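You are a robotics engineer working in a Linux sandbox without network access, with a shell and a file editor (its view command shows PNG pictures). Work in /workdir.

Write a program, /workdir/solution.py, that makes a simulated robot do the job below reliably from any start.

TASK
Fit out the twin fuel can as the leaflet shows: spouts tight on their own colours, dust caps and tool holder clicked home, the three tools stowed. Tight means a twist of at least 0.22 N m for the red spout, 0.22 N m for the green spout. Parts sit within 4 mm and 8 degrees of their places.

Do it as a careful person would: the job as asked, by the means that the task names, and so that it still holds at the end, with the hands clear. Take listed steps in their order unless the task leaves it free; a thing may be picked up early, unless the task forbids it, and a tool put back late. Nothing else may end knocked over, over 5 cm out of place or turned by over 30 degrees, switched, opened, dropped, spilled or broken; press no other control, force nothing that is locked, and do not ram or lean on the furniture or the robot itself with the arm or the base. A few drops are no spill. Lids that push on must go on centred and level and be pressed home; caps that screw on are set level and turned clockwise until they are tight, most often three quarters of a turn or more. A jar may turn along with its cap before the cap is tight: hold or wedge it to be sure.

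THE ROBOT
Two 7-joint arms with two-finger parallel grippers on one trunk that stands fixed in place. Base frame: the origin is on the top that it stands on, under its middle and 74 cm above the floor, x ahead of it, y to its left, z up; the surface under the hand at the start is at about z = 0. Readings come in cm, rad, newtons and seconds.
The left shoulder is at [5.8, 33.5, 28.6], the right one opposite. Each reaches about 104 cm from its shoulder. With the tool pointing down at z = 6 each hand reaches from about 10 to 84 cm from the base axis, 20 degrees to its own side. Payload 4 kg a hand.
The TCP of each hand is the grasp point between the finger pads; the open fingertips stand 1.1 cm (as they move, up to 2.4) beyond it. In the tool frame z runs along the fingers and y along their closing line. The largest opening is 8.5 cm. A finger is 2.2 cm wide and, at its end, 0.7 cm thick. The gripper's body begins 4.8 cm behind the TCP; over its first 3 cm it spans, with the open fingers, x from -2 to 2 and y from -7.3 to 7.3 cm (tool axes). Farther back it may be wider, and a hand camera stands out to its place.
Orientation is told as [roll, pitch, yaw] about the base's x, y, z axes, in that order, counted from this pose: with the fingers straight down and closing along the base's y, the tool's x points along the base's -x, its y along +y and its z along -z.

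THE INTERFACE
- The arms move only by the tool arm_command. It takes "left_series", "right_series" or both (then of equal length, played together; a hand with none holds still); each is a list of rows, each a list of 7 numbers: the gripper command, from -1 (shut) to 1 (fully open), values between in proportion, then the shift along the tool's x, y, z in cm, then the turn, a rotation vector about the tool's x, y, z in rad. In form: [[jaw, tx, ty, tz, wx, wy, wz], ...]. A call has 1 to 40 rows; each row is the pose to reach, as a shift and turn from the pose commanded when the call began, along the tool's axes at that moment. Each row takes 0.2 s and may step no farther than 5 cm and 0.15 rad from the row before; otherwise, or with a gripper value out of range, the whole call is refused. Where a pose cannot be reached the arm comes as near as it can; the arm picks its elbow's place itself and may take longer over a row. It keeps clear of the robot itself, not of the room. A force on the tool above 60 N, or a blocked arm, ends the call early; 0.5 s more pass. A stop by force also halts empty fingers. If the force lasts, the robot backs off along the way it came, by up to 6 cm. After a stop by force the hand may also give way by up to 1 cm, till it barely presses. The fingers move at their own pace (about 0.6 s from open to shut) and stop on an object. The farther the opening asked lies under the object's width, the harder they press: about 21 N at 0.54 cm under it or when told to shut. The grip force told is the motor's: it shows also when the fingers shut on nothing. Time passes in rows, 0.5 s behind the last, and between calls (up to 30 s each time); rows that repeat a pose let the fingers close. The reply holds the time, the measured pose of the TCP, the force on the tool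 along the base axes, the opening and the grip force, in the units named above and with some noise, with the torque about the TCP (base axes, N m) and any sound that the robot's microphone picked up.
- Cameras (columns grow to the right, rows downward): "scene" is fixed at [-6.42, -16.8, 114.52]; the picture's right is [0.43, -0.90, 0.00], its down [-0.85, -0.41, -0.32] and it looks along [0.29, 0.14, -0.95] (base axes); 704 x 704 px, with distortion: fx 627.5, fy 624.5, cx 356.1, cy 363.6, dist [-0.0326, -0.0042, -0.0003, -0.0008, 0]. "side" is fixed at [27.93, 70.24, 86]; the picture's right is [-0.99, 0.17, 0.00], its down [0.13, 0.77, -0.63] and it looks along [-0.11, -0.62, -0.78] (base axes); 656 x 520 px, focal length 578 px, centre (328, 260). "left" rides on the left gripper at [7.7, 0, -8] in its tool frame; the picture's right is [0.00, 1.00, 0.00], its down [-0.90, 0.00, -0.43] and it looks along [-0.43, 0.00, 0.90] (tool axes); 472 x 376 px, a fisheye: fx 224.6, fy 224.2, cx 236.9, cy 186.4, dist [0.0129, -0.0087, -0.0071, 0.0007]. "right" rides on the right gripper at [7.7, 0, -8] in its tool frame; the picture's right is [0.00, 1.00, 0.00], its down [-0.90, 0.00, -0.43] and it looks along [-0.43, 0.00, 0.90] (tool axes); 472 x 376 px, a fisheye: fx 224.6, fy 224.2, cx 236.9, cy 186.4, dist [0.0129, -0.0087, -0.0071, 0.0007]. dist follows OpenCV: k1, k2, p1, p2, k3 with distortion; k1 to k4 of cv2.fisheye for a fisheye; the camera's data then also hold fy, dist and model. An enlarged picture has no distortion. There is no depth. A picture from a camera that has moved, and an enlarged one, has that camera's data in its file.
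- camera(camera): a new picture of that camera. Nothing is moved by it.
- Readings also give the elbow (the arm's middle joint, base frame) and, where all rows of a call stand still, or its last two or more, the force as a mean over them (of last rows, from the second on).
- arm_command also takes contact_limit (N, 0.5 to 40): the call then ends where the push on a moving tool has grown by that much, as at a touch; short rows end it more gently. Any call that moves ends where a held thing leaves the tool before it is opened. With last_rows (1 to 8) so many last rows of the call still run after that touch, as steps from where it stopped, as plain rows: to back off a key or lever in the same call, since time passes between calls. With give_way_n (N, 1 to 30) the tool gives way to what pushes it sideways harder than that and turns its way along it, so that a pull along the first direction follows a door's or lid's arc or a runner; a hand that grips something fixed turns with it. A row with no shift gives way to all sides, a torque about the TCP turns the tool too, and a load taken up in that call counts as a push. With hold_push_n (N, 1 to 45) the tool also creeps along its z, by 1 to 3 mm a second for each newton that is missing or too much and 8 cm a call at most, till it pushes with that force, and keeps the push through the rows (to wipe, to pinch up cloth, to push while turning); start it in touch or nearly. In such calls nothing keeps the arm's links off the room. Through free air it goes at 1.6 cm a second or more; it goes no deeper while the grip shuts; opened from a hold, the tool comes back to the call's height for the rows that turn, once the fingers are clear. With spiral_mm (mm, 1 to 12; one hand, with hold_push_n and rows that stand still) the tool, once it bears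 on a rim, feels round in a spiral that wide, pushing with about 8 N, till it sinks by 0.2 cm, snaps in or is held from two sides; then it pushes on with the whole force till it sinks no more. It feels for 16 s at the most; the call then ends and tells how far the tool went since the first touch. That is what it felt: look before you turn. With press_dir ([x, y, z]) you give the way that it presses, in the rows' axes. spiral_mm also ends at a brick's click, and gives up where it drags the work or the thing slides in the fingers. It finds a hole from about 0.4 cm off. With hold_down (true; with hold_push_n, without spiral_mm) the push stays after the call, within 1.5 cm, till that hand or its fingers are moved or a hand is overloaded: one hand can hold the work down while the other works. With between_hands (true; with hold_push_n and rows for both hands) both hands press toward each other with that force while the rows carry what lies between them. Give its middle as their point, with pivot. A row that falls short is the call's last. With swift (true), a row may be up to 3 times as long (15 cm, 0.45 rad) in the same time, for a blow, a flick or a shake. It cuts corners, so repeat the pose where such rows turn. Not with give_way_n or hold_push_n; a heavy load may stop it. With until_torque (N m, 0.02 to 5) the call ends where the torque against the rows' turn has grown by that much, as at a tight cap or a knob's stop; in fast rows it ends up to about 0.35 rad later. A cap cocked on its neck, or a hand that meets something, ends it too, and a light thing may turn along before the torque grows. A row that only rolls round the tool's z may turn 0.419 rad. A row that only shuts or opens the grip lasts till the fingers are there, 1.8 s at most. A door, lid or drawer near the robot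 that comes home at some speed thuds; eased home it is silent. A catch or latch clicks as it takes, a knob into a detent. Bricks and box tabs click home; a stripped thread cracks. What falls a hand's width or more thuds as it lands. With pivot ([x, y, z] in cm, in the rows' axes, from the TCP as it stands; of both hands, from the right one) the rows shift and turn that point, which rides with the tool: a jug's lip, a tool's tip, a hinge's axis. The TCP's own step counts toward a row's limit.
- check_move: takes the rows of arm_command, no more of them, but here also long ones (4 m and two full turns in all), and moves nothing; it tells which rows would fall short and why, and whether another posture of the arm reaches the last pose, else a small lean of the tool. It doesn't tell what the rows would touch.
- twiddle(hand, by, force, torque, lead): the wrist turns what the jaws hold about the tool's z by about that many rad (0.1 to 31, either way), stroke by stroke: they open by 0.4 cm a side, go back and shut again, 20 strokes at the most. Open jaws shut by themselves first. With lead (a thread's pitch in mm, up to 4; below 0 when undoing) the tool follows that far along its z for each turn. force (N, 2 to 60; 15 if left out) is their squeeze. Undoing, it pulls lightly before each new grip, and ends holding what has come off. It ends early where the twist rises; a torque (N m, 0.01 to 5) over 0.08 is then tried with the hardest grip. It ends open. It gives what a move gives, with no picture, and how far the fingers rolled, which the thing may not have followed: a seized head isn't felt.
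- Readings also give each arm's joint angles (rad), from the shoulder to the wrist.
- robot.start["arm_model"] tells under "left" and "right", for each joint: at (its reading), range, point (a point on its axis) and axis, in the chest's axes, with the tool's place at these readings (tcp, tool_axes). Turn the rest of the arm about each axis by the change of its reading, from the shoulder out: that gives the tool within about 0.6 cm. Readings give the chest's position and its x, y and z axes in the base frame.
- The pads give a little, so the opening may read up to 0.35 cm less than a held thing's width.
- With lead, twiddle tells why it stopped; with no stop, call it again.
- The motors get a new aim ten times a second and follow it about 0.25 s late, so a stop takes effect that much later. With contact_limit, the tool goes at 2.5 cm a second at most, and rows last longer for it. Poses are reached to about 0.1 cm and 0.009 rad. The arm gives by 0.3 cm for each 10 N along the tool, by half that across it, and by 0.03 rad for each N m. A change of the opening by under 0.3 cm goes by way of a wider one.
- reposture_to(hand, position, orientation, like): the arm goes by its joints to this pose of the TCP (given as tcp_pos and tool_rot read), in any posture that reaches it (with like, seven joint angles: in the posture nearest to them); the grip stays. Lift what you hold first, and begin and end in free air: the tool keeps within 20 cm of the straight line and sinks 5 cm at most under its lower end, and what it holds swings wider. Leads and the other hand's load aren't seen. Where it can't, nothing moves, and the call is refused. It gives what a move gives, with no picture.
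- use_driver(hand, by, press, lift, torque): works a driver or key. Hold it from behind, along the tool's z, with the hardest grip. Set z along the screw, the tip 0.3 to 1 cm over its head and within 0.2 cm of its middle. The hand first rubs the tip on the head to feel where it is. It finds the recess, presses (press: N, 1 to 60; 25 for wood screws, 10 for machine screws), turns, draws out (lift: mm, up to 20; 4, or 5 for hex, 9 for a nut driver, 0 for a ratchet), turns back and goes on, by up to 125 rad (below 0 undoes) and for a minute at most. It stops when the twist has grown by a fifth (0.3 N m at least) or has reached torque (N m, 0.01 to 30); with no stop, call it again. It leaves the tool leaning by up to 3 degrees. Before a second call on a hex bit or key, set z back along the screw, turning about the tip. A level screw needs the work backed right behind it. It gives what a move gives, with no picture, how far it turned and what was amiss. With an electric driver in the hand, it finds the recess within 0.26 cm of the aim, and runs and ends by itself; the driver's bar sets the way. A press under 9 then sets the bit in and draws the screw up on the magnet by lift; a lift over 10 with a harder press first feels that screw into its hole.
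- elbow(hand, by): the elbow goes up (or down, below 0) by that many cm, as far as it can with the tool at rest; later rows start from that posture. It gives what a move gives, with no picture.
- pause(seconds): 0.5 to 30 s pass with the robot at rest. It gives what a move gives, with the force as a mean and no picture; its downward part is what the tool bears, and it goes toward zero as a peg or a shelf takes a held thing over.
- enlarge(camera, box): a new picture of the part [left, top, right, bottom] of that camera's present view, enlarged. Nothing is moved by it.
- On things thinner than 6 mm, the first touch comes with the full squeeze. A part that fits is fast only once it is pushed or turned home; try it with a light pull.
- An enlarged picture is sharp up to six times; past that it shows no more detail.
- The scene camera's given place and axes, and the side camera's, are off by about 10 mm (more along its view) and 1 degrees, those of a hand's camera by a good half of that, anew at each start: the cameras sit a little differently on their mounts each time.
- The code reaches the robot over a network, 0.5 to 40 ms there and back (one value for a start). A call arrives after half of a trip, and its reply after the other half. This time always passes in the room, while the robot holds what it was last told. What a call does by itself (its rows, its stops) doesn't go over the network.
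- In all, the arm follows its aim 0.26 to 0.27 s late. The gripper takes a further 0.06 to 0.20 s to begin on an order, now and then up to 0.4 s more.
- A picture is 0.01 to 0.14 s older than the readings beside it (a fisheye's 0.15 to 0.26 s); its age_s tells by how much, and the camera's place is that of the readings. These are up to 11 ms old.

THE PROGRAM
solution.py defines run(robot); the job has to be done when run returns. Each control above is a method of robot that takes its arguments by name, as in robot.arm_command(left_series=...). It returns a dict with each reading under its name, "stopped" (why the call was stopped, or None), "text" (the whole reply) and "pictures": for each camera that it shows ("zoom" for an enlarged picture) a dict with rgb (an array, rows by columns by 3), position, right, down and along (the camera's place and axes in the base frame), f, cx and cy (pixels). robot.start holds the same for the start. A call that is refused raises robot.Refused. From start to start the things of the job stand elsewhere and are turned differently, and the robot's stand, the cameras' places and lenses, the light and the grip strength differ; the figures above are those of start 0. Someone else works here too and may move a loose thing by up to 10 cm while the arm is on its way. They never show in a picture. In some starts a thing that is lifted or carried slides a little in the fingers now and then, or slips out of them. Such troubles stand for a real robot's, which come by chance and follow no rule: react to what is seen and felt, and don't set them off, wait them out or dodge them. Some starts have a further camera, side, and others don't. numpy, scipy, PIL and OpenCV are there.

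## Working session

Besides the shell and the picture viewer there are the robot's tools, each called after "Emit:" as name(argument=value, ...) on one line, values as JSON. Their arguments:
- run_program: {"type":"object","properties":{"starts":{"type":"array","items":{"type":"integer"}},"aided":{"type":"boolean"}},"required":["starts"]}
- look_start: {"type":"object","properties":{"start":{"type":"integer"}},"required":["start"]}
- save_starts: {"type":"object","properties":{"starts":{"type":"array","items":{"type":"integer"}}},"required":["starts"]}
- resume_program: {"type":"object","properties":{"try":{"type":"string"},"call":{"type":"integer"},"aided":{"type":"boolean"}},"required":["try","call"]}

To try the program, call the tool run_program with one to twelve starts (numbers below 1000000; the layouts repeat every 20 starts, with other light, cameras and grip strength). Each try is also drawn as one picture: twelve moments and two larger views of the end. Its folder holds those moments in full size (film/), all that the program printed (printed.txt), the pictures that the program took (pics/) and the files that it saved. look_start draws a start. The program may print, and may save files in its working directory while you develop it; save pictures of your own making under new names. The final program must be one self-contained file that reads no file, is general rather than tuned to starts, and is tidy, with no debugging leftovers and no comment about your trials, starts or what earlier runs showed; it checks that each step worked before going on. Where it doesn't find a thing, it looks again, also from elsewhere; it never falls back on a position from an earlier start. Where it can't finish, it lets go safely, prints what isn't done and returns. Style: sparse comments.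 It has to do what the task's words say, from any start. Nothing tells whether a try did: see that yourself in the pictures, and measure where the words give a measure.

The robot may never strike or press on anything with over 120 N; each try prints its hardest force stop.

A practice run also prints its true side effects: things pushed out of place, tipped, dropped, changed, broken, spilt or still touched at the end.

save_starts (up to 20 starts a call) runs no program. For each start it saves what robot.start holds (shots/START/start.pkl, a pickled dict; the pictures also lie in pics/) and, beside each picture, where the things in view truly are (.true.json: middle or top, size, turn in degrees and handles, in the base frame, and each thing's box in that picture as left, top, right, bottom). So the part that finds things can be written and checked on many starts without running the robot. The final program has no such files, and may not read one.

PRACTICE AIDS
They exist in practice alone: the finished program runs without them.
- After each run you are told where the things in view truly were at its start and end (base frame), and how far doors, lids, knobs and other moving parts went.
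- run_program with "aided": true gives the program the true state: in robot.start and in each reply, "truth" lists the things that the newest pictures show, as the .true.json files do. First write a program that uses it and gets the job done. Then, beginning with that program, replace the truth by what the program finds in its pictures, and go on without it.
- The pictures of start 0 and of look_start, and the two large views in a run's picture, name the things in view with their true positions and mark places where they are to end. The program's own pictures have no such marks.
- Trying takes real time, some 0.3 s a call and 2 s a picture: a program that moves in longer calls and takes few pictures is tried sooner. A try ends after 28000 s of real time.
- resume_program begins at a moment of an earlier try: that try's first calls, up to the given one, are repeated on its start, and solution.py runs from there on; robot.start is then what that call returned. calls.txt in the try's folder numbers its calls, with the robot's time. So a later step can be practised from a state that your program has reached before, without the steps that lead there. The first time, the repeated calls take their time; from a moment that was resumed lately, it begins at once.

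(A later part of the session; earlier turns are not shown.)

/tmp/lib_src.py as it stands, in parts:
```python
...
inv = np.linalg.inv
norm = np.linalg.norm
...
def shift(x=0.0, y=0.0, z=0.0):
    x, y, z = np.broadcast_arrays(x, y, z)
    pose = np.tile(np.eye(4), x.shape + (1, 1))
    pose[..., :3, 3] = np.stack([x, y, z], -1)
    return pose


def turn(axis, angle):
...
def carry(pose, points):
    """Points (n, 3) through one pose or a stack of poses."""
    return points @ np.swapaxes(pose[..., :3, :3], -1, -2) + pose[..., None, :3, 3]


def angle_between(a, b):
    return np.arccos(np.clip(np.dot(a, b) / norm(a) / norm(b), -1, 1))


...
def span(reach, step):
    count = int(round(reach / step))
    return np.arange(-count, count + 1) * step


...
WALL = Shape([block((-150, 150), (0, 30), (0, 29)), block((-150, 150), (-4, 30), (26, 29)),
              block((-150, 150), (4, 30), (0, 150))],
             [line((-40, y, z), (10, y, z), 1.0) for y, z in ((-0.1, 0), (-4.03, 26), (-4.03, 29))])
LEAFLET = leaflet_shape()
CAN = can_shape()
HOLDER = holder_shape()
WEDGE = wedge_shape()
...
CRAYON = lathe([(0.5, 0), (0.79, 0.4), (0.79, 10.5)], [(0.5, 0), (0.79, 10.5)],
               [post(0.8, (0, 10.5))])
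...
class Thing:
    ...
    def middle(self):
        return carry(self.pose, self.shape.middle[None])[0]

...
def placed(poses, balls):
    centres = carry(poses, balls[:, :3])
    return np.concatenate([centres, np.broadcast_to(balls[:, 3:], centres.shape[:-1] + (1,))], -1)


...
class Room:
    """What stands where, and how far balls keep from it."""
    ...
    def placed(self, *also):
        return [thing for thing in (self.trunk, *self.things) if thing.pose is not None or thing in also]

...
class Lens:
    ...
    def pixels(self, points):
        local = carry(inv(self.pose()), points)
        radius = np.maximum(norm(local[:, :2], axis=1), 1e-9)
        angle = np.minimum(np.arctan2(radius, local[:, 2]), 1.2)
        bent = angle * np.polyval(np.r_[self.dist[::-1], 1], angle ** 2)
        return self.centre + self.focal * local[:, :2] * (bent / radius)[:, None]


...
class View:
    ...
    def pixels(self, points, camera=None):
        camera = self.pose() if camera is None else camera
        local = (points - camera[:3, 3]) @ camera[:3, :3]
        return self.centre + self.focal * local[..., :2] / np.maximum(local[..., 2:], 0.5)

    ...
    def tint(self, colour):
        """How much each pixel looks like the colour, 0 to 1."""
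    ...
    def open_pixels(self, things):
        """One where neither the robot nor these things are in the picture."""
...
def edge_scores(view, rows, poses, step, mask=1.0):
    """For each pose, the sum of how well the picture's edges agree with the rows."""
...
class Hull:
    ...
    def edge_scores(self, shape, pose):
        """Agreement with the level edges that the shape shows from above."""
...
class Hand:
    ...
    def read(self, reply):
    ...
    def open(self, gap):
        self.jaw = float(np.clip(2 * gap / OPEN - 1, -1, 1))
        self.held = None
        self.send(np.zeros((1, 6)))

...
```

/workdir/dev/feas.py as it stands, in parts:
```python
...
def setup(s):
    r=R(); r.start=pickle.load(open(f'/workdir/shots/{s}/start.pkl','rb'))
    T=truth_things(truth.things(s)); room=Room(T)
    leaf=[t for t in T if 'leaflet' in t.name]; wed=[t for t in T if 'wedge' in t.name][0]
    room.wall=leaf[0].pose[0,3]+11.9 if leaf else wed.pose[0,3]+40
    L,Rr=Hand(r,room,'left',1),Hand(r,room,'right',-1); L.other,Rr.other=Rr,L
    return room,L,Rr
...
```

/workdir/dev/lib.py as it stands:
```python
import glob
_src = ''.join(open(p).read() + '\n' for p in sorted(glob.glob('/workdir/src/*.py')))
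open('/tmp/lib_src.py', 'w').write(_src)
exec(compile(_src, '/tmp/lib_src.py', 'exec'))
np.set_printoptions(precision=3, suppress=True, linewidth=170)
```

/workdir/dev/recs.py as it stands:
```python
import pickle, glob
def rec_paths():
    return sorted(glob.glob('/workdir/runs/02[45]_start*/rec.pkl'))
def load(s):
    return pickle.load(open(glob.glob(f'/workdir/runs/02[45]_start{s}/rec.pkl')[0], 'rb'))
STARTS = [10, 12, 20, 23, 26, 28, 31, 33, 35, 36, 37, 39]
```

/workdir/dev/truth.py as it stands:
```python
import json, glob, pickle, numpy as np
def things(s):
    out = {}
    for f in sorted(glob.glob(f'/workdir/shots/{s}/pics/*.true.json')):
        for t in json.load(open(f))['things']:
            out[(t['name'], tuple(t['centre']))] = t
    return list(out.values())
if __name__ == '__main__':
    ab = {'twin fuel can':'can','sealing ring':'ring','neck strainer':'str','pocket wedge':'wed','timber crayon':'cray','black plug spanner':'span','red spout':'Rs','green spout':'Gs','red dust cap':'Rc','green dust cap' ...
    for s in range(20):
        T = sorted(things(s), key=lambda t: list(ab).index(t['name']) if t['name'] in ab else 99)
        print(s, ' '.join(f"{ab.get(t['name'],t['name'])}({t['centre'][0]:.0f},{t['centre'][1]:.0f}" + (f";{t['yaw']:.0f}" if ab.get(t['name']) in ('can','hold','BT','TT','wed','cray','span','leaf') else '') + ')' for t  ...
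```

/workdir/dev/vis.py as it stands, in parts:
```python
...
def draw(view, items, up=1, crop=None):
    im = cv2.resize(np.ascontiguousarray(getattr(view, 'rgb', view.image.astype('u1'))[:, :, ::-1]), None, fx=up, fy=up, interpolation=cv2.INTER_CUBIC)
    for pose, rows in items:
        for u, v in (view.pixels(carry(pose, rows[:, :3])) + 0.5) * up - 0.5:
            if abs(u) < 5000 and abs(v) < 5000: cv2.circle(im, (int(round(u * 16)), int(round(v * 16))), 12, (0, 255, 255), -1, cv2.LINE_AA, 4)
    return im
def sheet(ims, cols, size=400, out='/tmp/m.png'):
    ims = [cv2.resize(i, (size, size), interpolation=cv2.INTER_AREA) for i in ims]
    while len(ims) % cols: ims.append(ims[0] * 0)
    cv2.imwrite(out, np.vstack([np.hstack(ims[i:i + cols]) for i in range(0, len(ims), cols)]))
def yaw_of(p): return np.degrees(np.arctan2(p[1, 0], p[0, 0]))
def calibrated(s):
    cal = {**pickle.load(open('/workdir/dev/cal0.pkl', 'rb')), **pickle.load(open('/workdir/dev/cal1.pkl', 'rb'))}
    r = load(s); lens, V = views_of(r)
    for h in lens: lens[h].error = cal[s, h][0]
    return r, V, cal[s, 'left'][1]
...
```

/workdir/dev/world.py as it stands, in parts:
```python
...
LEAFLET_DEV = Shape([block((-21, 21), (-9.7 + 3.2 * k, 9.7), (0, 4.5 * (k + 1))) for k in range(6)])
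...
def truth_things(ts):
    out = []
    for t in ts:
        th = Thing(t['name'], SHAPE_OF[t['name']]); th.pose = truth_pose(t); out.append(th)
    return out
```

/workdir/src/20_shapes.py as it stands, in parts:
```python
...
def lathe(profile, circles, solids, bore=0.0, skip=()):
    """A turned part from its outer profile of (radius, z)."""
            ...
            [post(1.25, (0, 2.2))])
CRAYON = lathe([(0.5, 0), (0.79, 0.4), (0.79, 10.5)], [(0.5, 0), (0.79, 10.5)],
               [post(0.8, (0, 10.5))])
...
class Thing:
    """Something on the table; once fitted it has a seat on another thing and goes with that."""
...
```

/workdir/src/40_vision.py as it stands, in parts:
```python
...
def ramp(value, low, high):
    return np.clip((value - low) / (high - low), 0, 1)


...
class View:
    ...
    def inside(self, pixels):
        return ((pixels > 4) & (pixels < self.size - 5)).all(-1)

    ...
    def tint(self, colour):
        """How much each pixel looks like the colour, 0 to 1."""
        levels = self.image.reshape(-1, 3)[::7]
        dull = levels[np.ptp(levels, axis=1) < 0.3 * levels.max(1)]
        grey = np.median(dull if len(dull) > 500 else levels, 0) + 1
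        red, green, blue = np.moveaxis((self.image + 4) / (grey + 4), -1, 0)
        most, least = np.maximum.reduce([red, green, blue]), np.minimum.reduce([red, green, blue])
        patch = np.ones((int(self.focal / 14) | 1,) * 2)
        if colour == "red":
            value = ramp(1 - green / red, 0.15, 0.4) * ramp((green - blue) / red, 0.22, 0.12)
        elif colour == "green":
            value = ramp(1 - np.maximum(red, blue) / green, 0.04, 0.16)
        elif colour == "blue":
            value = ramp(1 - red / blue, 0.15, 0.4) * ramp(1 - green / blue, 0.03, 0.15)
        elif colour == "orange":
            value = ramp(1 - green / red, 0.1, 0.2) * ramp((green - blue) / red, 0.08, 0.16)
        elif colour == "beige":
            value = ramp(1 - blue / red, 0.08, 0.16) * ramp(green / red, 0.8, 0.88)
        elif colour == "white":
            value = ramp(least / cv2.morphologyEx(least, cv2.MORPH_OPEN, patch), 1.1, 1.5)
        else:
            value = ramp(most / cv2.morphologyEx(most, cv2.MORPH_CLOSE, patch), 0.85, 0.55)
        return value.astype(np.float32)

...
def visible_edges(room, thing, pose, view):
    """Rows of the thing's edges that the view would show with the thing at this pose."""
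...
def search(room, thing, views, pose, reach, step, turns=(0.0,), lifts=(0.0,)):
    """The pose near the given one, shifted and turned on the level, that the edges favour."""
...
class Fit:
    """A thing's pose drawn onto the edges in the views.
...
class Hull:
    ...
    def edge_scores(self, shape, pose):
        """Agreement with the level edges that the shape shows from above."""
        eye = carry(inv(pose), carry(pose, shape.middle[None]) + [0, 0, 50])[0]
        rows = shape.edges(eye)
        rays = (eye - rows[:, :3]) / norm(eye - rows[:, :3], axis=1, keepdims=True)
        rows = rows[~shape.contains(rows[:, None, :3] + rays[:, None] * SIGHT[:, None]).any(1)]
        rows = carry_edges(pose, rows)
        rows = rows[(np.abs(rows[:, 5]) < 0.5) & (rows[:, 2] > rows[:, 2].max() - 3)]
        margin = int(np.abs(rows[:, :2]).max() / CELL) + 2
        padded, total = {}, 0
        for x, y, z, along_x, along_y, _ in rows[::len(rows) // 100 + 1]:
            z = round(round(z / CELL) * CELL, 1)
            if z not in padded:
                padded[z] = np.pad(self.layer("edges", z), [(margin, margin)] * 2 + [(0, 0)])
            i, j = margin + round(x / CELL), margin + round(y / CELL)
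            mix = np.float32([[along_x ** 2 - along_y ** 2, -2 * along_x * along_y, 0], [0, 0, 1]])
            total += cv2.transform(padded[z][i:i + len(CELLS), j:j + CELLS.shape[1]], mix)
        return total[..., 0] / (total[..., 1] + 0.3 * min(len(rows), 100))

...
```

```bash
cd /workdir/dev && cat > t6.py <<'EOF'
from vis import *
ims = []
for s in (23, 12, 20):
    r, V, C = calibrated(s); T = truth_things(r['truth']); w = [t for t in T if t.shape is WEDGE][0]
    for v in [V[0], V[1], V[2], V[3]]:
        u = v.pixels(w.middle()[None])[0].astype(int); P = lambda a: cv2.getRectSubPix(a, (110, 110), (float(u[0]), float(u[1])))
        print(s, v.rgb[u[1], u[0]], np.median(v.rgb.reshape(-1, 3), 0), end=' | ')
        ims += [P(np.ascontiguousarray(v.rgb[:, :, ::-1])), P((v.tint('orange')[..., None] * [255, 255, 255]).astype('u1'))]
    print()
sheet(ims, 8, 150)
EOF
python t6.py
```

```text
23 [255 245 133] [198. 185. 172.] | 23 [255 251 138] [196. 191. 178.] | 23 [253 253 162] [180. 180. 181.] | 23 [255 240 128] [173. 173. 172.] | 
12 [255 167  81] [148. 143. 132.] | 12 [255 191 126] [149. 149. 138.] | 12 [245 175 111] [139. 139. 131.] | 12 [255 185  90] [151. 147. 144.] | 
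20 [255 189 101] [158. 159. 141.] | 20 [255 182 119] [132. 133. 119.] | 20 [255 238 172] [154. 152. 145.] | 20 [255 192 109] [152. 144. 134.] | 
```

View /tmp/m.png

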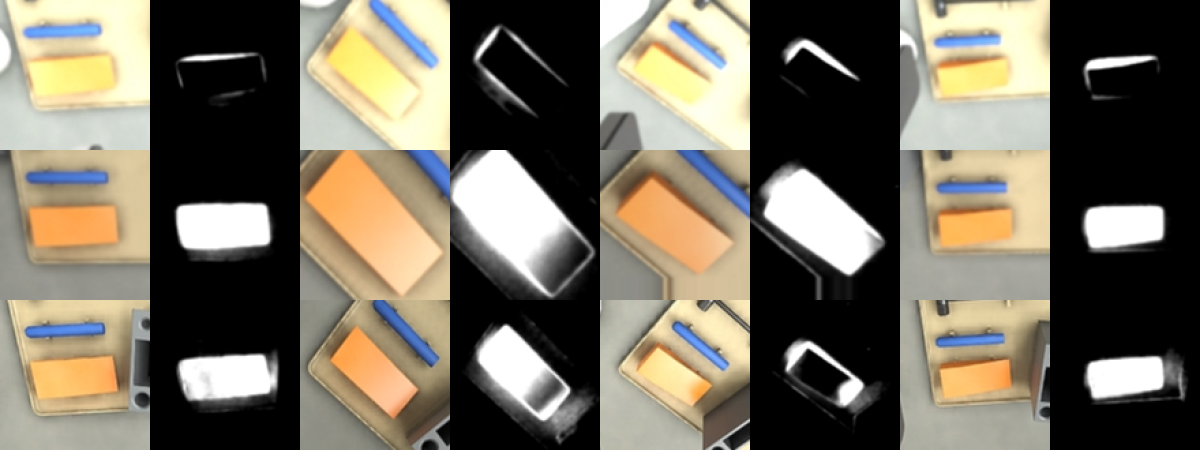

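```bash
cd /workdir && python - <<'EOF'
s = open('src/40_vision.py').read()
s = s.replace("value = ramp(1 - green / red, 0.1, 0.2) * ramp((green - blue) / red, 0.08, 0.16)",
'''value = np.maximum(ramp(green / red, 0.9, 0.8) * ramp((green - blue) / red, 0.08, 0.16),
                               ramp(blue / green, 0.76, 0.66) * ramp(red / green, 0.85, 0.93))''')
s = s.replace("rows[::len(rows) // 100 + 1]:", "rows[::len(rows) // 70 + 1]:").replace("0.3 * min(len(rows), 100)", "0.3 * min(len(rows), 70)")
open('src/40_vision.py','w').write(s)
EOF
cd dev && cat > t7.py <<'EOF'
from vis import *
def fit_rest(room, th, views, pose, reach):
    upright = abs(pose[2, 2]) > 0.9
    turns = (0,) if th.shape.round and upright else span(0.08, 0.02)
    pose = search(room, th, views, pose, reach, 0.15, turns, span(0.25, 0.25))
    tilt = 0.01 if upright else 0.06
    return Fit(room, th, views, pose, shift(*carry(pose, th.shape.middle[None])[0]), [1, 1, 0.4, tilt, tilt, 0.2], 0.3)
rng = np.random.default_rng(0); res = {}; ims = []
for s in STARTS[int(sys.argv[1])::2]:
    r, V, C = calibrated(s); T = truth_things(r['truth']); S = [v for v in V if v.tag == 'survey']
    for t in T:
        if t.shape is CAN: t.pose = C
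        if t.shape is LEAFLET_DEV: t.shape = LEAFLET
    room = Room(T)
    for th in T:
        if th.shape in (CAN, LEAFLET): continue
        P = th.pose; m = th.middle(); t0 = time.time()
        if th.shape is CRAYON: P = P @ shift(z=5.25) @ turn('x', np.pi) @ shift(z=-5.25) if P[0, 2] < 0 else P
        p0 = shift(*(m + rng.uniform(-.3, .3, 3) * [1, 1, .6])) @ turn('z', rng.uniform(-.05, .05)) @ shift(*-m) @ P
        f = fit_rest(room, th, S, p0, 0.6); e = carry(f.pose, th.shape.middle[None])[0] - m
        row = [*e, f.support, time.time() - t0]
        W = [v for v in V if v.tag == th.name and v.inside(v.pixels(m[None]))[0] and norm(v.pixels(m[None])[0] - 236) < 120]
        if W:
            g = fit_rest(room, th, W, f.pose, 1.0); e = carry(g.pose, th.shape.middle[None])[0] - m
            flip = shift(*th.shape.middle) @ (turn('z', np.pi) if th.shape is HOLDER else turn('y', np.pi)) @ shift(*-th.shape.middle)
            k = fit_rest(room, th, W, f.pose @ flip, 1.0)
            row += [*e, g.support, k.support, np.degrees(angle_between(g.pose[:3, 2], P[:3, 2]))]
            if s in (20, 23): ims.append(draw(W[0], [(g.pose, visible_edges(room, th, g.pose, W[0]))]))
        res.setdefault(th.name, []).append(row + [np.nan] * (11 - len(row)))
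pickle.dump((res, ims), open('/tmp/r%s.pkl' % sys.argv[1], 'wb'))
EOF
cat > t7s.py <<'EOF'
from vis import *
(a, i0), (b, i1) = [pickle.load(open('/tmp/r%d.pkl' % k, 'rb')) for k in (0, 1)]
np.set_printoptions(precision=2)
import warnings; warnings.simplefilter('ignore')
for n in a:
    x = np.array(a[n] + b[n]); print(n); print('   min', np.nanmin(x, 0)); print('   max', np.nanmax(x, 0))
sheet(i0, 4, 400)
EOF
export OMP_NUM_THREADS=1 OPENBLAS_NUM_THREADS=1; time (python t7.py 0 & python t7.py 1; wait); python t7s.py
```

```text
sealing ring
   min [-0.2  -0.16 -0.41  0.7   0.6  -0.15 -0.04 -0.04  0.91  0.91  0.1 ]
   max [0.57 0.11 0.53 0.84 1.54 0.09 0.19 0.06 0.95 0.95 0.36]
neck strainer
   min [-0.19 -0.15 -0.22  0.86  0.47 -0.16 -0.05 -0.01  0.81  0.4   0.1 ]
   max [0.15 0.11 0.08 0.98 1.13 0.15 0.19 0.12 0.93 0.61 0.53]
pocket wedge
   min [-0.26 -0.17 -0.16  0.81  0.89 -0.12 -0.07 -0.3   0.87  0.53  0.09]
   max [0.07 0.11 0.08 0.92 1.71 0.11 0.11 0.02 0.95 0.91 1.59]
timber crayon
   min [-0.2  -0.19 -0.26  0.82  0.67 -0.19 -0.09 -0.35  0.86  0.79  0.23]
   max [0.   0.11 0.13 0.93 1.4  0.07 0.12 0.04 0.91 0.88 1.79]
black plug spanner
   min [-0.15 -0.12 -0.14  0.78  0.82 -0.15 -0.13 -0.22  0.71  0.39  0.96]
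   max [0.13 0.04 0.15 0.84 2.   0.2  0.07 0.56 0.89 0.48 4.42]
red spout
   min [-0.11 -0.06 -0.44  0.73  0.61 -0.14 -0.04 -0.11  0.73  0.13  0.09]
   max [0.2  0.18 0.06 0.91 1.93 0.08 0.21 0.09 0.87 0.34 0.58]
red dust cap
   min [-0.1  -0.04 -0.21  0.81  0.34 -0.1  -0.04 -0.32  0.    0.    0.05]
   max [0.22 0.17 0.05 0.92 1.26 0.19 0.2  0.1  0.91 0.88 0.3 ]
green spout
   min [-0.15 -0.03 -0.23  0.72  0.9  -0.16 -0.05 -0.11  0.77  0.11  0.19]
   max [0.13 0.1  0.05 0.87 2.21 0.12 0.17 0.07 0.86 0.39 0.48]
green dust cap
   min [-0.13 -0.12 -0.37  0.83  0.37 -0.16 -0.05 -0.05  0.8   0.77  0.05]
   max [0.24 0.21 0.11 0.93 0.92 0.09 0.16 0.07 0.91 0.88 0.31]
tool holder
   min [-0.21 -0.29 -0.12  0.78  1.06 -0.11 -0.2  -0.16  0.87  0.64  0.01]
   max [0.08 0.14 0.07 0.91 2.56 0.15 0.14 0.05 0.96 0.8  0.49]
blue fittings tray
   min [-0.31  0.02 -0.46  0.92  0.64   nan   nan   nan   nan   nan   nan]
   max [ 0.1   0.2  -0.12  0.97  1.22   nan   nan   nan   nan   nan   nan]
beige tool tray
   min [-0.72 -0.15 -0.61  0.9   0.64   nan   nan   nan   nan   nan   nan]
   max [ 0.09  0.09 -0.17  0.97  1.36   nan   nan   nan   nan   nan   nan]
real	2m12.348s
user	4m4.152s
sys	0m5.843s
```

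View /tmp/m.png

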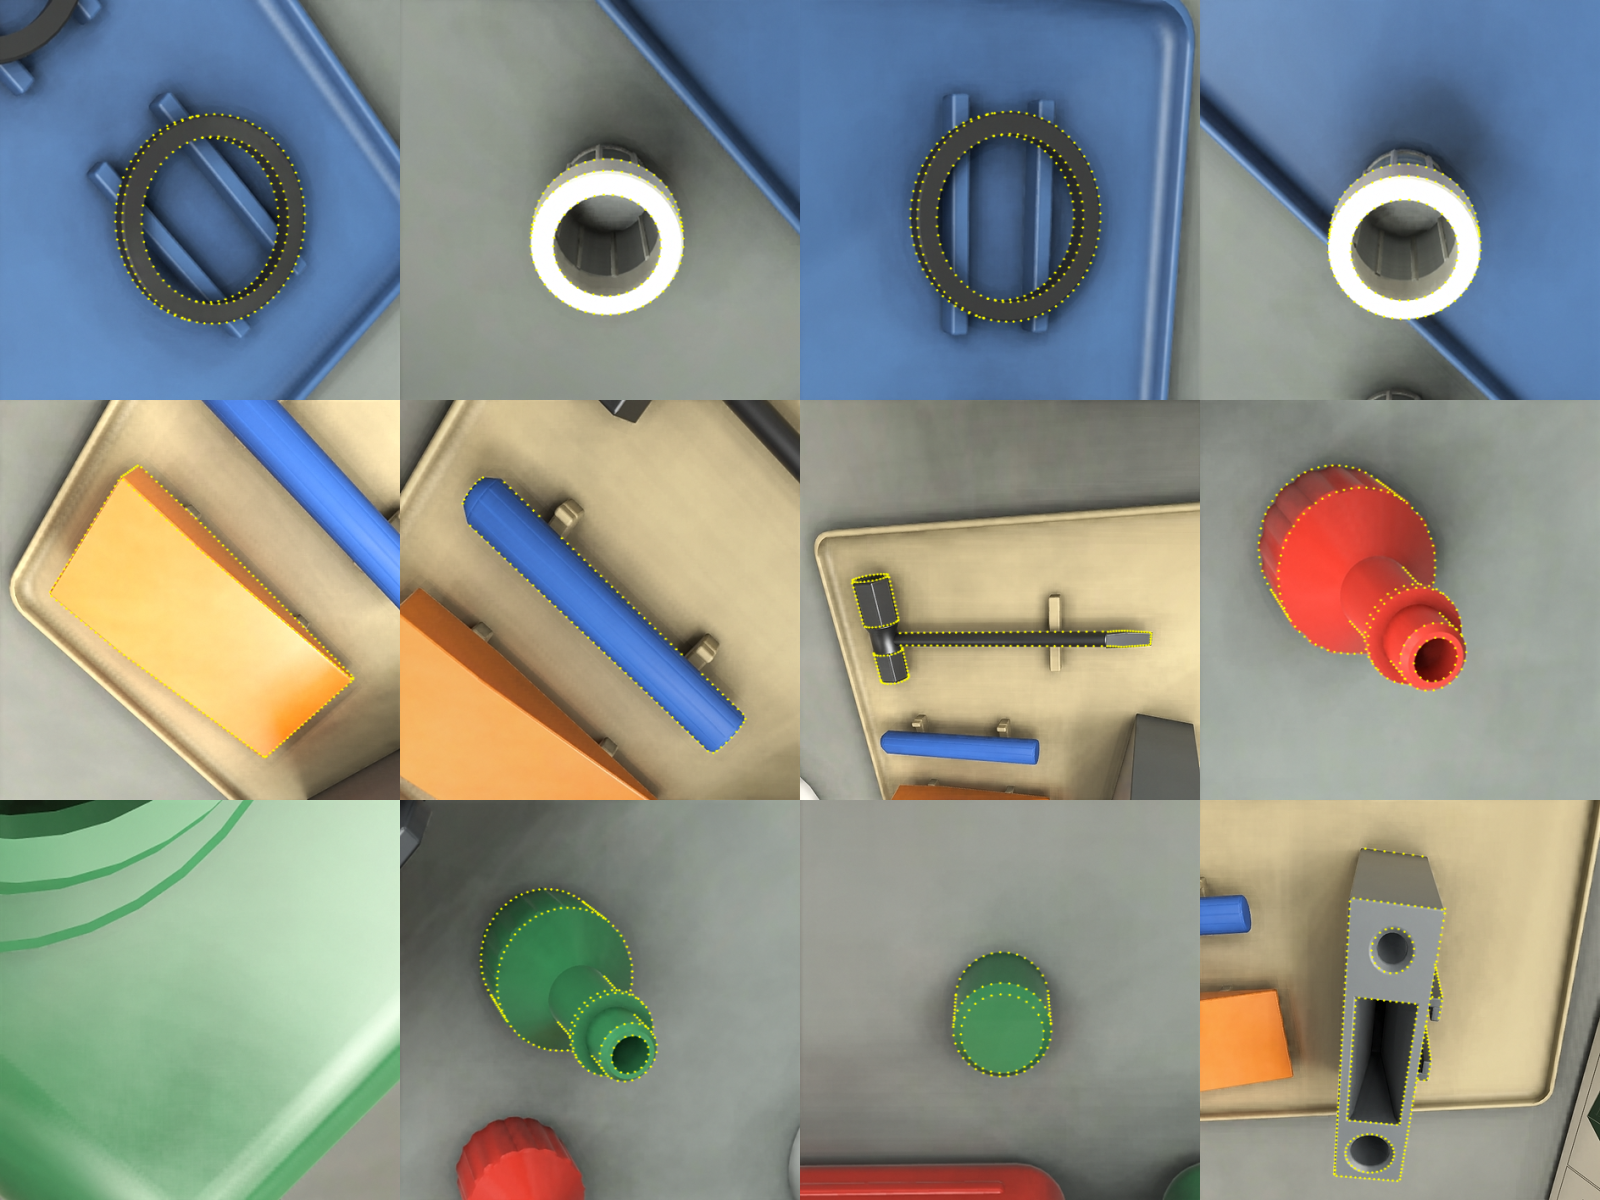

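```bash
cd /workdir && python - <<'EOF'
s = open('src/20_shapes.py').read()
s = s.replace('''CRAYON = lathe([(0.5, 0), (0.79, 0.4), (0.79, 10.5)], [(0.5, 0), (0.79, 10.5)],''','''CRAYON = lathe([(0.5, 0), (0.79, 0.4), (0.79, 10.5)], [(0.5, 0), (0.79, 0.4), (0.79, 10.5)],''')
open('src/20_shapes.py','w').write(s)
EOF
cd dev && cat > t8.py <<'EOF'
from vis import *
cal = pickle.load(open('cal%s.pkl' % sys.argv[1], 'rb'))
for s in STARTS[int(sys.argv[1])::2]:
    r, V, C = calibrated(s); can = Thing('can', CAN); room = Room([can])
    T = truth_things(r['truth']); Ct = [t for t in T if t.shape is CAN][0].pose
    for h in ('left', 'right'):
        W = [v for v in V if v.tag in ('can', 'survey') and v.hand == h]; lens = W[0].lens; e0 = lens.error.copy(); p = cal[s, h][1]
        for rc in (0.3, 0.15): f = Fit(room, can, W, p, p, [3, 3, 1e-3, 1e-4, 1e-4, 0.3], rc, lens); p = f.pose
        print(s, h, '%.2f' % f.support, (inv(Ct) @ p)[:2, 3], '%.2f' % yaw_of(inv(Ct) @ p), lens.error - e0); cal[s, h] = lens.error, p
pickle.dump(cal, open('cal%s.pkl' % sys.argv[1], 'wb'))
EOF
export OMP_NUM_THREADS=1 OPENBLAS_NUM_THREADS=1; python t8.py 0 > /tmp/o0 & python t8.py 1 >/tmp/o1; wait; cat /tmp/o0 /tmp/o1;  (python t7.py 0 & python t7.py 1; wait); cat >> t7s.py <<'EOF'
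for n in ('pocket wedge', 'timber crayon', 'tool holder', 'red dust cap'):
    x = np.array(a[n] + b[n]); print(n, x[:, 8] - x[:, 9])
EOF
python t7s.py
```

```text
10 left 0.92 [-0.103 -0.154] 0.30 [ 0.033  0.025 -0.009  0.001 -0.002  0.002]
10 right 0.90 [-0.013 -0.13 ] 0.28 [-0.004  0.035 -0.006  0.001 -0.001  0.002]
20 left 0.92 [ 0.067 -0.169] -0.40 [-0.068 -0.013 -0.02  -0.001  0.004 -0.005]
20 right 0.92 [ 0.091 -0.089] -0.33 [ 0.02  -0.01  -0.003 -0.    -0.001  0.001]
26 left 0.93 [-0.08  0.1 ] 0.29 [ 0.068  0.054 -0.007  0.001 -0.004 -0.   ]
26 right 0.89 [-0.092 -0.009] 0.35 [-0.023  0.033 -0.008  0.001 -0.001  0.005]
31 left 0.90 [-0.101 -0.092] 0.12 [ 0.01   0.    -0.012 -0.     0.    -0.001]
31 right 0.86 [-0.023 -0.065] 0.18 [-0.03  -0.016 -0.009 -0.001  0.002 -0.002]
35 left 0.85 [-0.045  0.065] -0.36 [ 0.026 -0.004 -0.008 -0.001  0.    -0.003]
35 right 0.91 [-0.062  0.036] -0.37 [-0.028 -0.022 -0.009 -0.001  0.     0.002]
37 left 0.88 [ 0.034 -0.02 ] -0.11 [-0.016 -0.027 -0.015 -0.001  0.002 -0.003]
37 right 0.92 [ 0.071 -0.065] -0.09 [-0.092 -0.018 -0.03  -0.001  0.004 -0.001]
12 left 0.95 [ 0.149 -0.037] -0.00 [ 0.047  0.043  0.001  0.002 -0.003  0.002]
12 right 0.90 [0.077 0.043] 0.02 [ 0.055 -0.044  0.004 -0.001 -0.002 -0.003]
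23 left 0.90 [-0.037 -0.102] -0.05 [-0.003  0.059  0.004  0.002 -0.001  0.001]
23 right 0.86 [-0.093 -0.134] -0.01 [-0.03   0.029 -0.006  0.001  0.004 -0.006]
28 left 0.90 [-0.012 -0.132] -0.53 [-0.004  0.03   0.004  0.001  0.002 -0.004]
28 right 0.92 [-0.05  -0.097] -0.60 [-0.017  0.039 -0.     0.001  0.002 -0.003]
33 left 0.88 [ 0.069 -0.035] -0.14 [ 0.007  0.013 -0.041 -0.     0.    -0.002]
33 right 0.92 [ 0.007 -0.109] -0.21 [ 0.028  0.018  0.003  0.    -0.    -0.003]
36 left 0.86 [-0.025 -0.047] -0.33 [-0.005  0.058 -0.051  0.002 -0.002  0.001]
36 right 0.90 [0.021 0.047] -0.37 [-0.021  0.001 -0.002  0.     0.002 -0.003]
39 left 0.91 [-0.035 -0.031] 0.01 [-0.024  0.019  0.013  0.002 -0.     0.004]
39 right 0.86 [ 0.01 -0.06] 0.10 [-0.066  0.07   0.007  0.003  0.004 -0.004]
sealing ring
   min [-0.11 -0.13 -0.35  0.69  0.53 -0.15 -0.05 -0.06  0.92  0.91  0.07]
   max [0.51 0.14 0.63 0.83 1.44 0.1  0.18 0.11 0.95 0.95 0.7 ]
neck strainer
   min [-0.09 -0.08 -0.16  0.84  0.33 -0.17 -0.06 -0.01  0.81  0.37  0.11]
   max [0.12 0.16 0.12 0.98 1.13 0.16 0.18 0.14 0.93 0.56 0.46]
pocket wedge
   min [-0.15 -0.11 -0.13  0.81  0.76 -0.12 -0.07 -0.28  0.87  0.66  0.07]
   max [0.1  0.11 0.06 0.92 1.72 0.13 0.11 0.03 0.95 0.91 1.56]
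timber crayon
   min [-0.13 -0.1  -0.21  0.81  0.59 -0.17 -0.09 -0.32  0.83  0.73  0.02]
   max [0.02 0.12 0.1  0.89 1.39 0.07 0.12 0.04 0.91 0.85 1.74]
black plug spanner
   min [-0.09 -0.11 -0.14  0.79  0.88 -0.33 -0.12 -0.3   0.76  0.39  0.43]
   max [0.16 0.05 0.11 0.85 1.88 0.18 0.07 0.52 0.88 0.48 4.39]
red spout
   min [-0.14 -0.06 -0.33  0.74  0.87 -0.14 -0.06 -0.09  0.78  0.11  0.13]
   max [ 0.1   0.13 -0.02  0.9   1.28  0.08  0.18  0.09  0.89  0.35  0.55]
red dust cap
   min [-0.07 -0.08 -0.21  0.86  0.35 -0.11 -0.08 -0.24  0.    0.    0.02]
   max [0.16 0.15 0.05 0.93 0.77 0.21 0.2  0.11 0.91 0.88 0.25]
green spout
   min [-0.15 -0.05 -0.28  0.74  0.64 -0.14 -0.04 -0.1   0.78  0.09  0.12]
   max [0.09 0.08 0.01 0.87 1.6  0.13 0.15 0.08 0.87 0.33 0.46]
green dust cap
   min [-0.09 -0.08 -0.29  0.86  0.49 -0.14 -0.06 -0.02  0.8   0.78  0.05]
   max [0.13 0.2  0.07 0.94 0.93 0.08 0.16 0.08 0.91 0.88 0.24]
tool holder
   min [-0.13 -0.16 -0.06  0.79  1.27 -0.11 -0.2  -0.16  0.87  0.64  0.11]
   max [0.1  0.09 0.08 0.91 2.54 0.12 0.13 0.03 0.96 0.8  0.43]
blue fittings tray
   min [-0.15  0.   -0.52  0.94  0.69   nan   nan   nan   nan   nan   nan]
   max [ 0.03  0.22 -0.22  0.98  1.1    nan   nan   nan   nan   nan   nan]
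beige tool tray
   min [-0.31 -0.13 -0.37  0.92  0.6    nan   nan   nan   nan   nan   nan]
   max [ 0.16  0.12 -0.11  0.98  1.3    nan   nan   nan   nan   nan   nan]
pocket wedge [0.19 0.16 0.03 0.13 0.02 0.21 0.13 0.12 0.08 0.18 0.18 0.21]
timber crayon [0.07 0.05 0.15 0.1  0.07 0.08 0.12 0.13 0.11 0.06 0.05 0.05]
tool holder [0.21 0.25 0.2  0.23 0.24 0.15 0.22 0.25 0.24 0.22 0.14 0.27]
red dust cap [ 0.04  0.    0.04  0.03  0.02  0.01  0.01  0.06 -0.02  0.04  0.03  0.04]
```

```bash
cd /workdir && ls runs runs/018_start1 2>/dev/null | tr '\n' ' '; cd dev; python - <<'EOF'
from vis import *
from truth import things
for s in STARTS:
    r = load(s)
    for e in r['end']:
        d = min([norm(np.subtract(e['centre'], t['centre'])) for t in r['truth'] if t['name'] == e['name']] + [99])
        if 0.25 < d < 99: print(s, e['name'], round(d, 1))
for s in range(20):
    st = pickle.load(open(f'/workdir/shots/{s}/start.pkl', 'rb')); print(np.round(st['left_tcp_pos']), np.round(st['right_tcp_pos']), end=' ;')
print()
for s in STARTS[2:]:
    r, V, C = calibrated(s); S = [v for v in V if v.tag == 'survey'] + [[v for v in V if v.tag == 'wall' and v.hand == 'left'][0]]
    can = Thing('can', CAN); can.pose = C; room = Room([can])
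    P = shift(75 + span(15, 0.2)) @ turn('z', -np.pi / 2)
    sc = sum(edge_scores(v, WALL.fixed_edges, P, 0.25, v.open_pixels(room.placed())) for v in S); w = P[sc.argmax()]
    far = np.abs(P[:, 0, 3] - w[0, 3]) > 1.5; print(s, w[0, 3], sc.max(), sc[far].max(), P[far][sc[far].argmax()][0, 3])
EOF
cd ..; for d in runs/01[2-9]* runs/02[0-1]*; do echo == $d; grep -v '^   #' $d/printed.txt | head -c 600; done
```

```text
runs: 002_start0 003_start0 004_start7 005_start7 006_start7 007_start17 008_start7 009_start7 010_start1 011_start1 012_start1 013_start1 014_start1 015_start1 016_start1 017_start1 018_start1 019_start1 020_start1 021_start1 022_start1 023_start10 023_start12 024_start10 024_start12 025_start20 025_start23 025_start26 025_start28 025_start31 025_start33 025_start35 025_start36 025_start37 025_start39  runs/018_start1: calls.txt film film.png pics printed.txt solution.py [42. 18. 33.] [ 41. -21.  36.] ;[42. 18. 35.] [ 43. -15.  36.] ;[44. 15. 33.] [ 32. -19.  41.] ;[43. 16. 33.] [ 36. -11.  40.] ;[36. 11. 37.] [ 41. -21.  39.] ;[39. 25. 38.] [38. -3. 41.] ;[37.  9. 34.] [ 47. -28.  35.] ;[43. 16. 32.] [ 34. -16.  41.] ;[41. 20. 33.] [ 36. -11.  37.] ;[35. 13. 41.] [ 42. -18.  34.] ;[36. 12. 39.] [ 33. -17.  42.] ;[54.  4. 36.] [ 38. -26.  34.] ;[31. 21. 40.] [ 36. -10.  34.] ;[42. 18. 36.] [ 42. -20.  34.] ;[36. 11. 41.] [ 35. -29.  35.] ;[48. 38. 37.] [ 36. -11.  42.] ;[35. 13. 37.] [ 42. -19.  32.] ;[40. 22. 32.] [ 36. -10.  36.] ;[42. 18. 38.] [ 35. -14.  40.] ;[54.  5. 32.] [ 32. -20.  41.] ;
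20 69.8 390.50054154548536 187.21443443876836 64.4
23 65.2 433.4251275547218 165.76945571292953 60.0
26 69.8 316.4518068657444 151.99032697418815 64.4
28 75.4 275.8560990410066 135.12412320894 69.4
31 65.2 444.313041937785 142.05344530698383 60.0
33 75.4 279.9220207416946 144.78890063343667 69.2
35 65.4 437.8830903256057 156.5755662419731 60.0
36 70.4 322.8120865057655 161.73051364353995 64.4
37 75.4 272.53205051195755 166.40643029863855 69.4
39 75.4 280.769184499407 167.53485655848294 69.6
== runs/012_start1
#1 ease [24.4  -2.62 25.14] F [-0.28 -0.4   3.02] T [ 0.   -0.05  0.01] gap 2.42 38.4 
#2 open [24.38 -2.62 25.03] F [ 0.15 -0.05  0.28] T [0.01 0.03 0.02] gap 3.57 0.0 
#3 back [24.4  -2.62 25.  ] F [ 0.9 -0.5  0.3] T [-0.02 -0.01  0.  ] gap 3.57 0.0 
#4 shut [24.39 -2.58 25.03] F [-0.04  0.23 -0.02] T [-0.06  0.03  0.03] gap 2.41 38.9 
#5 push [24.39 -2.58 25.03] F [-1.22 -0.35  9.18] T [-0.06  0.01  0.02] gap 2.41 38.9 
#6 turn 0.98 [24.39 -2.58 25.01] F [-1.44 -0.38  9.32] T [-0.09  0.06  0.04] gap 2.41 38.8 
#7 turn 0.68 [24.39 -2.59 24.99] F [-1.52 -0.04 10.24] T [-0.08  0.04  0.06] gap == runs/013_start1
#3 back [24.47 -2.58 24.7 ] F [-0.7 -0.5  0. ] T [ 0.04 -0.02  0.02] gap 3.65 0.2 
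#5 push [24.39 -2.56 24.68] F [-0.35 -2.16  8.98] T [-0.1   0.09 -0.01] gap 2.46 38.7 
#6 turn -0.06 [24.4  -2.53 24.63] F [-1.07 -3.17  9.97] T [-0.06  0.07  0.03] gap 2.46 38.6 
#7 turn -0.98 [24.46 -2.56 24.56] F [-1.36 -1.48  9.87] T [-0.27 -0.12  0.06] gap 2.46 38.7 
#8 turn -2.03 [24.41 -2.57 24.49] F [-2.15 -1.36  9.42] T [-0.25 -0.11  0.  ] gap 2.46 39.1 
#9 turn -3.08 [24.38 -2.36 24.45] F [-2.13  0.58  9.67] T [-0.16  0.1   0.04] gap 2.46 38.5 
   truth twin fuel can [32.9, 1.2, 10.8] 28.0 0
   truth r== runs/014_start1
#9 shut [24.46 -2.65 25.13] F [-0.71 -0.48  0.06] T [0.04 0.02 0.01] gap 2.4 39.8 
#10 push [24.46 -2.65 25.13] F [-2.11 -4.61  9.91] T [0.03 0.06 0.  ] gap 2.4 39.8 
push 10 yaw 1.088 0.14 [ 0.01  -0.03   0.117] [-0.18 -2.07  9.29] 2.4 25.11
push 10 yaw 1.058 0.23 [0.01  0.025 0.128] [-0.16 -3.03  9.56] 2.4 25.1
push 10 yaw 1.030 0.24 [-0.055 -0.105  0.143] [-0.2  -2.29  9.61] 2.35 25.09
push 10 yaw 1.004 0.3 [-0.045  0.     0.183] [0.7  1.06 8.81] 2.35 25.11
push 10 yaw 0.974 0.4 [-0.092 -0.022  0.215] [-1.3  -0.7   8.86] 2.35 25.1
   truth twin fuel can [32.9, 1.4, 10.8] 30.0 0
   truth red== runs/015_start1
red dust cap left 0.0
#17 grip red dust cap [47.4  35.11  2.81] F [-0.82  1.76  6.15] T [-0.01  0.01 -0.01] gap 0.01 29.9 
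#19 lift [47.44 35.07  9.75] F [-0.11 -0.01  0.09] T [0.02 0.03 0.  ] gap 0.01 30.7 [47.452 35.047  6.952]
#28 over [24.42 -2.49 30.6 ] F [ 0.2 -0.4  1. ] T [-0.01  0.    0.02] gap 0.01 30.3 [24.411 -2.494 27.802]
#30 down [24.41 -2.46 29.79] F [0.3 0.  0.4] T [0.   0.01 0.01] gap 0.01 30.3 [24.399 -2.463 26.992]
#32 push 5 [24.41 -2.47 29.78] F [-0.14  1.2   4.74] T [0.04 0.02 0.03] gap 0.01 29.9 [24.407 -2.475 26.982]
#33 push 10 [24.4  -2.47 29.78] F [-0.53  2.39  9.49]== runs/016_start1
#1 spiral [37.22 -6.19 18.82] F [-0.22 -0.22  0.88] T [0.02 0.   0.04] gap 3.19 39.9 
   truth twin fuel can [32.9, 1.4, 10.8] 30.0 0
   truth tool holder [37.0, -5.8, 13.4] 30.0 0
#4 down [37.22 -6.19 18.82] F [0.3 0.8 0.8] T [ 0.02 -0.04  0.01] gap 3.19 40.0 
   truth twin fuel can [32.9, 1.4, 10.8] 30.0 0
   truth tool holder [37.0, -5.8, 13.4] 30.0 0
#7 push 5 [37.22 -6.19 18.82] F [-0.77 -0.74  4.05] T [0.04 0.03 0.01] gap 3.19 39.2 
#8 push 10 [37.22 -6.19 18.82] F [-1.38 -1.71  8.45] T [-0.02  0.11  0.01] gap 3.19 39.6 
#9 push 15 [37.23 -6.18 18.82] F [-2.43 -2.67 13.49] T [-0.04  0.16== runs/017_start1
#14 grip pocket wedge [ 29.71 -36.1    3.36] F [ 0.06 -0.03 -0.19] T [-0.01  0.   -0.03] gap 5.22 39.9 
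#16 lift [ 29.66 -36.16  10.36] F [-0.42  0.12 -0.53] T [-0.05 -0.05 -0.01] gap 5.22 40.0 [ 35.136 -36.186   8.455]
#31 take [35.99  0.05 40.01] F [ 0.22 -0.03  0.2 ] T [-0.4   0.11 -0.18] gap 2.23 39.7 
#31 give [35.95 -4.87 37.01] F [-0.13  0.07 -0.38] T [ 0.36 -0.08  0.25] gap 5.22 40.0 [35.957 -7.931 32.085]
Traceback (most recent call last):
[-0.812  0.244 -1.396  1.787 -0.524  0.939 -0.298] [[ 1.     0.005  0.005 35.93 ]
 [ 0.008 -0.707 -0.707  0.   ]
 [ 0.     0.707 -0.707 40.   ]
 [ 0.     0.     0.     1.   ]]
11 2 [[ 0.57   0.528 -0.596  1.171  0.287  1.522  1.504]] [[37.22  -6.19  32.815]]
reposture_to was refused: it found no way there; nothing moved
11 2 [[ 0.57   0.528 -0.596  1.171  0.287  1.522 -1.638]] [[37.22  -6.19  32.815]]
ok
14 2 [[ 0.896  0.46   0.     1.095 -0.     1.586  1.722]] [[37.22  -6.19  35.816]]
ok
14 2 [[ 0.59   0.521 -0.585  1.08   0.279  1.613 -1.622]] [[37.22  -6.19  35.815]]
ok
18 2 [[ 0.896  0.469== runs/019_start1
[[36.004  0.023 39.998]
 [35.414 -0.582 39.761]
 [35.163 -1.104 39.082]
 [35.207 -1.633 38.06 ]
 [35.48  -2.232 36.82 ]
 [35.908 -2.95  35.509]
 [36.408 -3.827 34.293]
 [36.886 -4.903 33.345]
 [37.229 -6.216 32.833]]
Traceback (most recent call last):
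  File "solution.py", line 931, in run
    if to(a + u * (g - a)): break
       ~~^^^^^^^^^^^^^^^^^
  File "solution.py", line 925,== runs/020_start1
Traceback (most recent call last):
  File "solution.py", line 921, in run
    b = Lab(robot); o = b.L; o.jaw = -1.0
  File "solution.py", line 869, in __init__
    s.r = Spy(robot); s.T = truth_things(s.truth({'truth': s.r.camera(camera='scene')['truth'] + s.r.camera(camera='side')['truth']})); s.room = Room(s.T)
[[36.004  0.023 39.998]
 [35.414 -0.582 39.761]
 [35.163 -1.104 39.082]
 [35.207 -1.633 38.06 ]
 [35.48  -2.232 36.82 ]
 [35.908 -2.95  35.509]
 [36.408 -3.827 34.293]
 [36.886 -4.903 33.345]
 [37.229 -6.216 32.833]]
reposture_to was refused: it found no way there; nothing moved [37.229 -6.216 32.833]
ok [-0.004 -0.001 -0.005  0.001  0.002 -0.001 -0.001] [37.02 -5.14 33.24] 7.5
ok [-0.001  0.003 -0.003 -0.002  0.001  0.002 -0.003] [37.2  -6.27 32.82] 8.800000000000011
ok [ 0.002  0.001  0.006 -0.001 -0.005  0.001  0.001] [37.14 -5.65 32.94] 9.899999999999977
ok [ 0.002  0.001  0.003 -0.002 -0.
```

```bash
cd /workdir && awk '/^def run\(robot\)/,0' runs/013_start1/solution.py | cut -c1-220; awk '/^def run\(robot\)/,0' runs/014_start1/solution.py | cut -c1-220; tail -32 runs/014_start1/printed.txt | cut -c1-160;  awk '/^def run\(robot\)/,0' runs/016_start1/solution.py | cut -c1-200; grep '^   #' runs/016_start1/printed.txt runs/013_start1/printed.txt | cut -c1-330 | head; python - <<'EOF'
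import pickle
st = pickle.load(open('/workdir/shots/0/start.pkl', 'rb')); print(st.keys())
EOF
```

```text
def run(robot):
    r = Spy(robot); room = Room([])
    L, h = Hand(r, room, 'left', 1), Hand(r, room, 'right', -1); L.other, h.other = h, L
    b = Lab.__new__(Lab); b.r = r; h.jaw = -1.0
    for stroke in range(4):
        h.send(np.zeros((4, 6)), hold_push_n=2)
        h.open(3.6)
        h.send([[0, 0, 0, 0, 0, -0.4 * i] for i in range(1, 13)]); b.say('back', h)
        h.shut()
        h.send(np.zeros((4, 6)), hold_push_n=10); b.say('push', h)
        for k in range(4):
            rep = h.send([[0, 0, 0, 0, 0, 0.1 * min(i, 12)] for i in range(1, 16)], hold_push_n=10, until_torque=0.2)
            b.say('turn %.2f' % h.joints[6], h)
            if rep['stopped']: break
        b.tell('red spout', 'twin')
        if rep['stopped']: break
    for k in range(10):
        rep = h.send([[0, 0, 0, 0, 0, 0.04 * i] for i in (1, 2, 2, 2, 2, 2)], hold_push_n=15)
        b.say('turn %.2f' % h.joints[6], h)
        if abs(h.torque[2]) > 0.55: break
    b.tell('red spout', 'twin'); b.snap(h, 's')
def run(robot):
    r = Spy(robot); room = Room([])
    L, h = Hand(r, room, 'left', 1), Hand(r, room, 'right', -1); L.other, h.other = h, L
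    b = Lab.__new__(Lab); b.r = r; h.jaw = -1.0
    h.open(3.6)
    h.send([[0, 0, 0, 0, 0, -0.4 * i] for i in range(1, 6)])
    goal = aligned(h.pose, shift(24.42, -2.58, 17.4 + 5.3 + 2.4) @ DOWN); h.glide(goal); h.settle(goal); h.shut(); b.say('shut', h)
    def yaw(): return np.arctan2(h.pose[1, 0], h.pose[0, 0])
    def mean():
        T = []
        for _ in range(4): h.rest(); T.append(h.torque)
        return np.mean(T, 0)
    for push in (10, 20, 30):
        h.send(np.zeros((8, 6)), hold_push_n=push); b.say('push', h)
        for k in range(5):
            rep = h.send([[0, 0, 0, 0, 0, 0.015 * i] for i in (1, 2, 2, 2)], hold_push_n=push)
            t = h.torque[2]; print('push', push, 'yaw %.3f' % yaw(), t, mean(), h.force, h.gap, h.pose[2, 3])
        b.tell('red spout', 'twin')
#9 shut [24.46 -2.65 25.13] F [-0.71 -0.48  0.06] T [0.04 0.02 0.01] gap 2.4 39.8 
#10 push [24.46 -2.65 25.13] F [-2.11 -4.61  9.91] T [0.03 0.06 0.  ] gap 2.4 39.8 
push 10 yaw 1.088 0.14 [ 0.01  -0.03   0.117] [-0.18 -2.07  9.29] 2.4 25.11
push 10 yaw 1.058 0.23 [0.01  0.025 0.128] [-0.16 -3.03  9.56] 2.4 25.1
push 10 yaw 1.030 0.24 [-0.055 -0.105  0.143] [-0.2  -2.29  9.61] 2.35 25.09
push 10 yaw 1.004 0.3 [-0.045  0.     0.183] [0.7  1.06 8.81] 2.35 25.11
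push 10 yaw 0.974 0.4 [-0.092 -0.022  0.215] [-1.3  -0.7   8.86] 2.35 25.1
   truth twin fuel can [32.9, 1.4, 10.8] 30.0 0
   truth red spout [24.5, -2.5, 22.4] -140.0 0
#38 push [24.48 -2.48 25.09] F [ 0.53 -1.96 19.06] T [-0.17  0.03  0.11] gap 2.35 39.2 
push 20 yaw 0.948 0.46 [-0.045 -0.043  0.272] [ 0.22 -2.83 21.22] 2.35 25.08
push 20 yaw 0.918 0.46 [ 0.008 -0.008  0.28 ] [ 0.26 -3.05 21.19] 2.35 25.07
push 20 yaw 0.889 0.53 [-0.028 -0.035  0.358] [ 0.41 -1.9  18.38] 2.35 25.05
push 20 yaw 0.861 0.52 [-0.038 -0.033  0.368] [ 0.67 -2.51 21.06] 2.41 25.04
push 20 yaw 0.833 0.53 [-0.04  -0.02   0.383] [ 0.27 -2.19 18.83] 2.41 25.02
   truth twin fuel can [32.9, 1.4, 10.8] 30.0 0
   truth red spout [24.5, -2.4, 22.4] -143.0 0
#66 push [24.49 -2.41 25.  ] F [ 0.21 -4.92 29.3 ] T [ 0.01 -0.02  0.37] gap 2.46 39.1 
push 30 yaw 0.794 0.38 [-0.04  -0.062  0.27 ] [-0.36 -5.09 28.68] 2.53 24.89
push 30 yaw 0.768 0.38 [-0.03  -0.04   0.278] [-1.12 -3.39 30.31] 2.53 24.84
push 30 yaw 0.739 0.33 [-0.02  -0.028  0.245] [-0.88 -3.29 29.93] 2.53 24.8
push 30 yaw 0.707 0.35 [-0.057  0.04   0.253] [ 0.61 -2.32 30.75] 2.53 24.75
push 30 yaw 0.674 0.32 [-0.02  -0.03   0.277] [ 0.52 -2.31 28.16] 2.53 24.7
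   truth twin fuel can [32.9, 1.4, 10.8] 30.0 0
   truth red spout [24.5, -2.4, 22.4] -144.0 0
def run(robot):
    r = Spy(robot); room = Room([])
    L, h = Hand(r, room, 'left', 1), Hand(r, room, 'right', -1); L.other, h.other = h, L
    b = Lab.__new__(Lab); b.r = r; h.jaw = -1.0
    h.send(np.zeros((3, 6)), hold_push_n=6, spiral_mm=3); b.say('spiral', h); b.tell('holder', 'twin')
    for k in range(3):
        b.down(h, 7.0, contact_limit=5)
        if h.pose[2, 3] < 19.5: break
    b.tell('holder', 'twin')
    for f in (5, 10, 15, 20, 25, 30):
        h.send(np.zeros((5, 6)), hold_push_n=f); b.say('push %d' % f, h)
    b.tell('holder', 'twin')
runs/016_start1/printed.txt:   #1 arm_command ['the right tool went since the first touch: [0.0, -0.14, -6.69]', 'heard: snap', 'stopped in row 3 (right hand): it sank and bears again, or is held from two sides; the commanded pose is now the measured one']
runs/016_start1/printed.txt:   #4 arm_command ["stopped in row 3 (right hand): the force on the tool changed by as much as was asked; the commanded pose now lies on the row's line, as far along as the tool got"]
runs/013_start1/printed.txt:   #20 arm_command ['stopped in row 3 (right hand): the torque grew by the amount asked; the commanded pose is now the measured one']
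dict_keys(['stopped', 'text', 'clock', 'left_tcp_pos', 'left_tool_rot', 'left_contact_force', 'left_torque', 'left_finger_gap', 'left_grasp_force', 'left_joint angles', 'left_elbow', 'right_tcp_pos', 'right_tool_rot', 'right_contact_force', 'right_torque', 'right_finger_gap', 'right_grasp_force', 'right_joint angles', 'right_elbow', 'chest position', 'chest axes', 'pictures', 'arm_model'])
```

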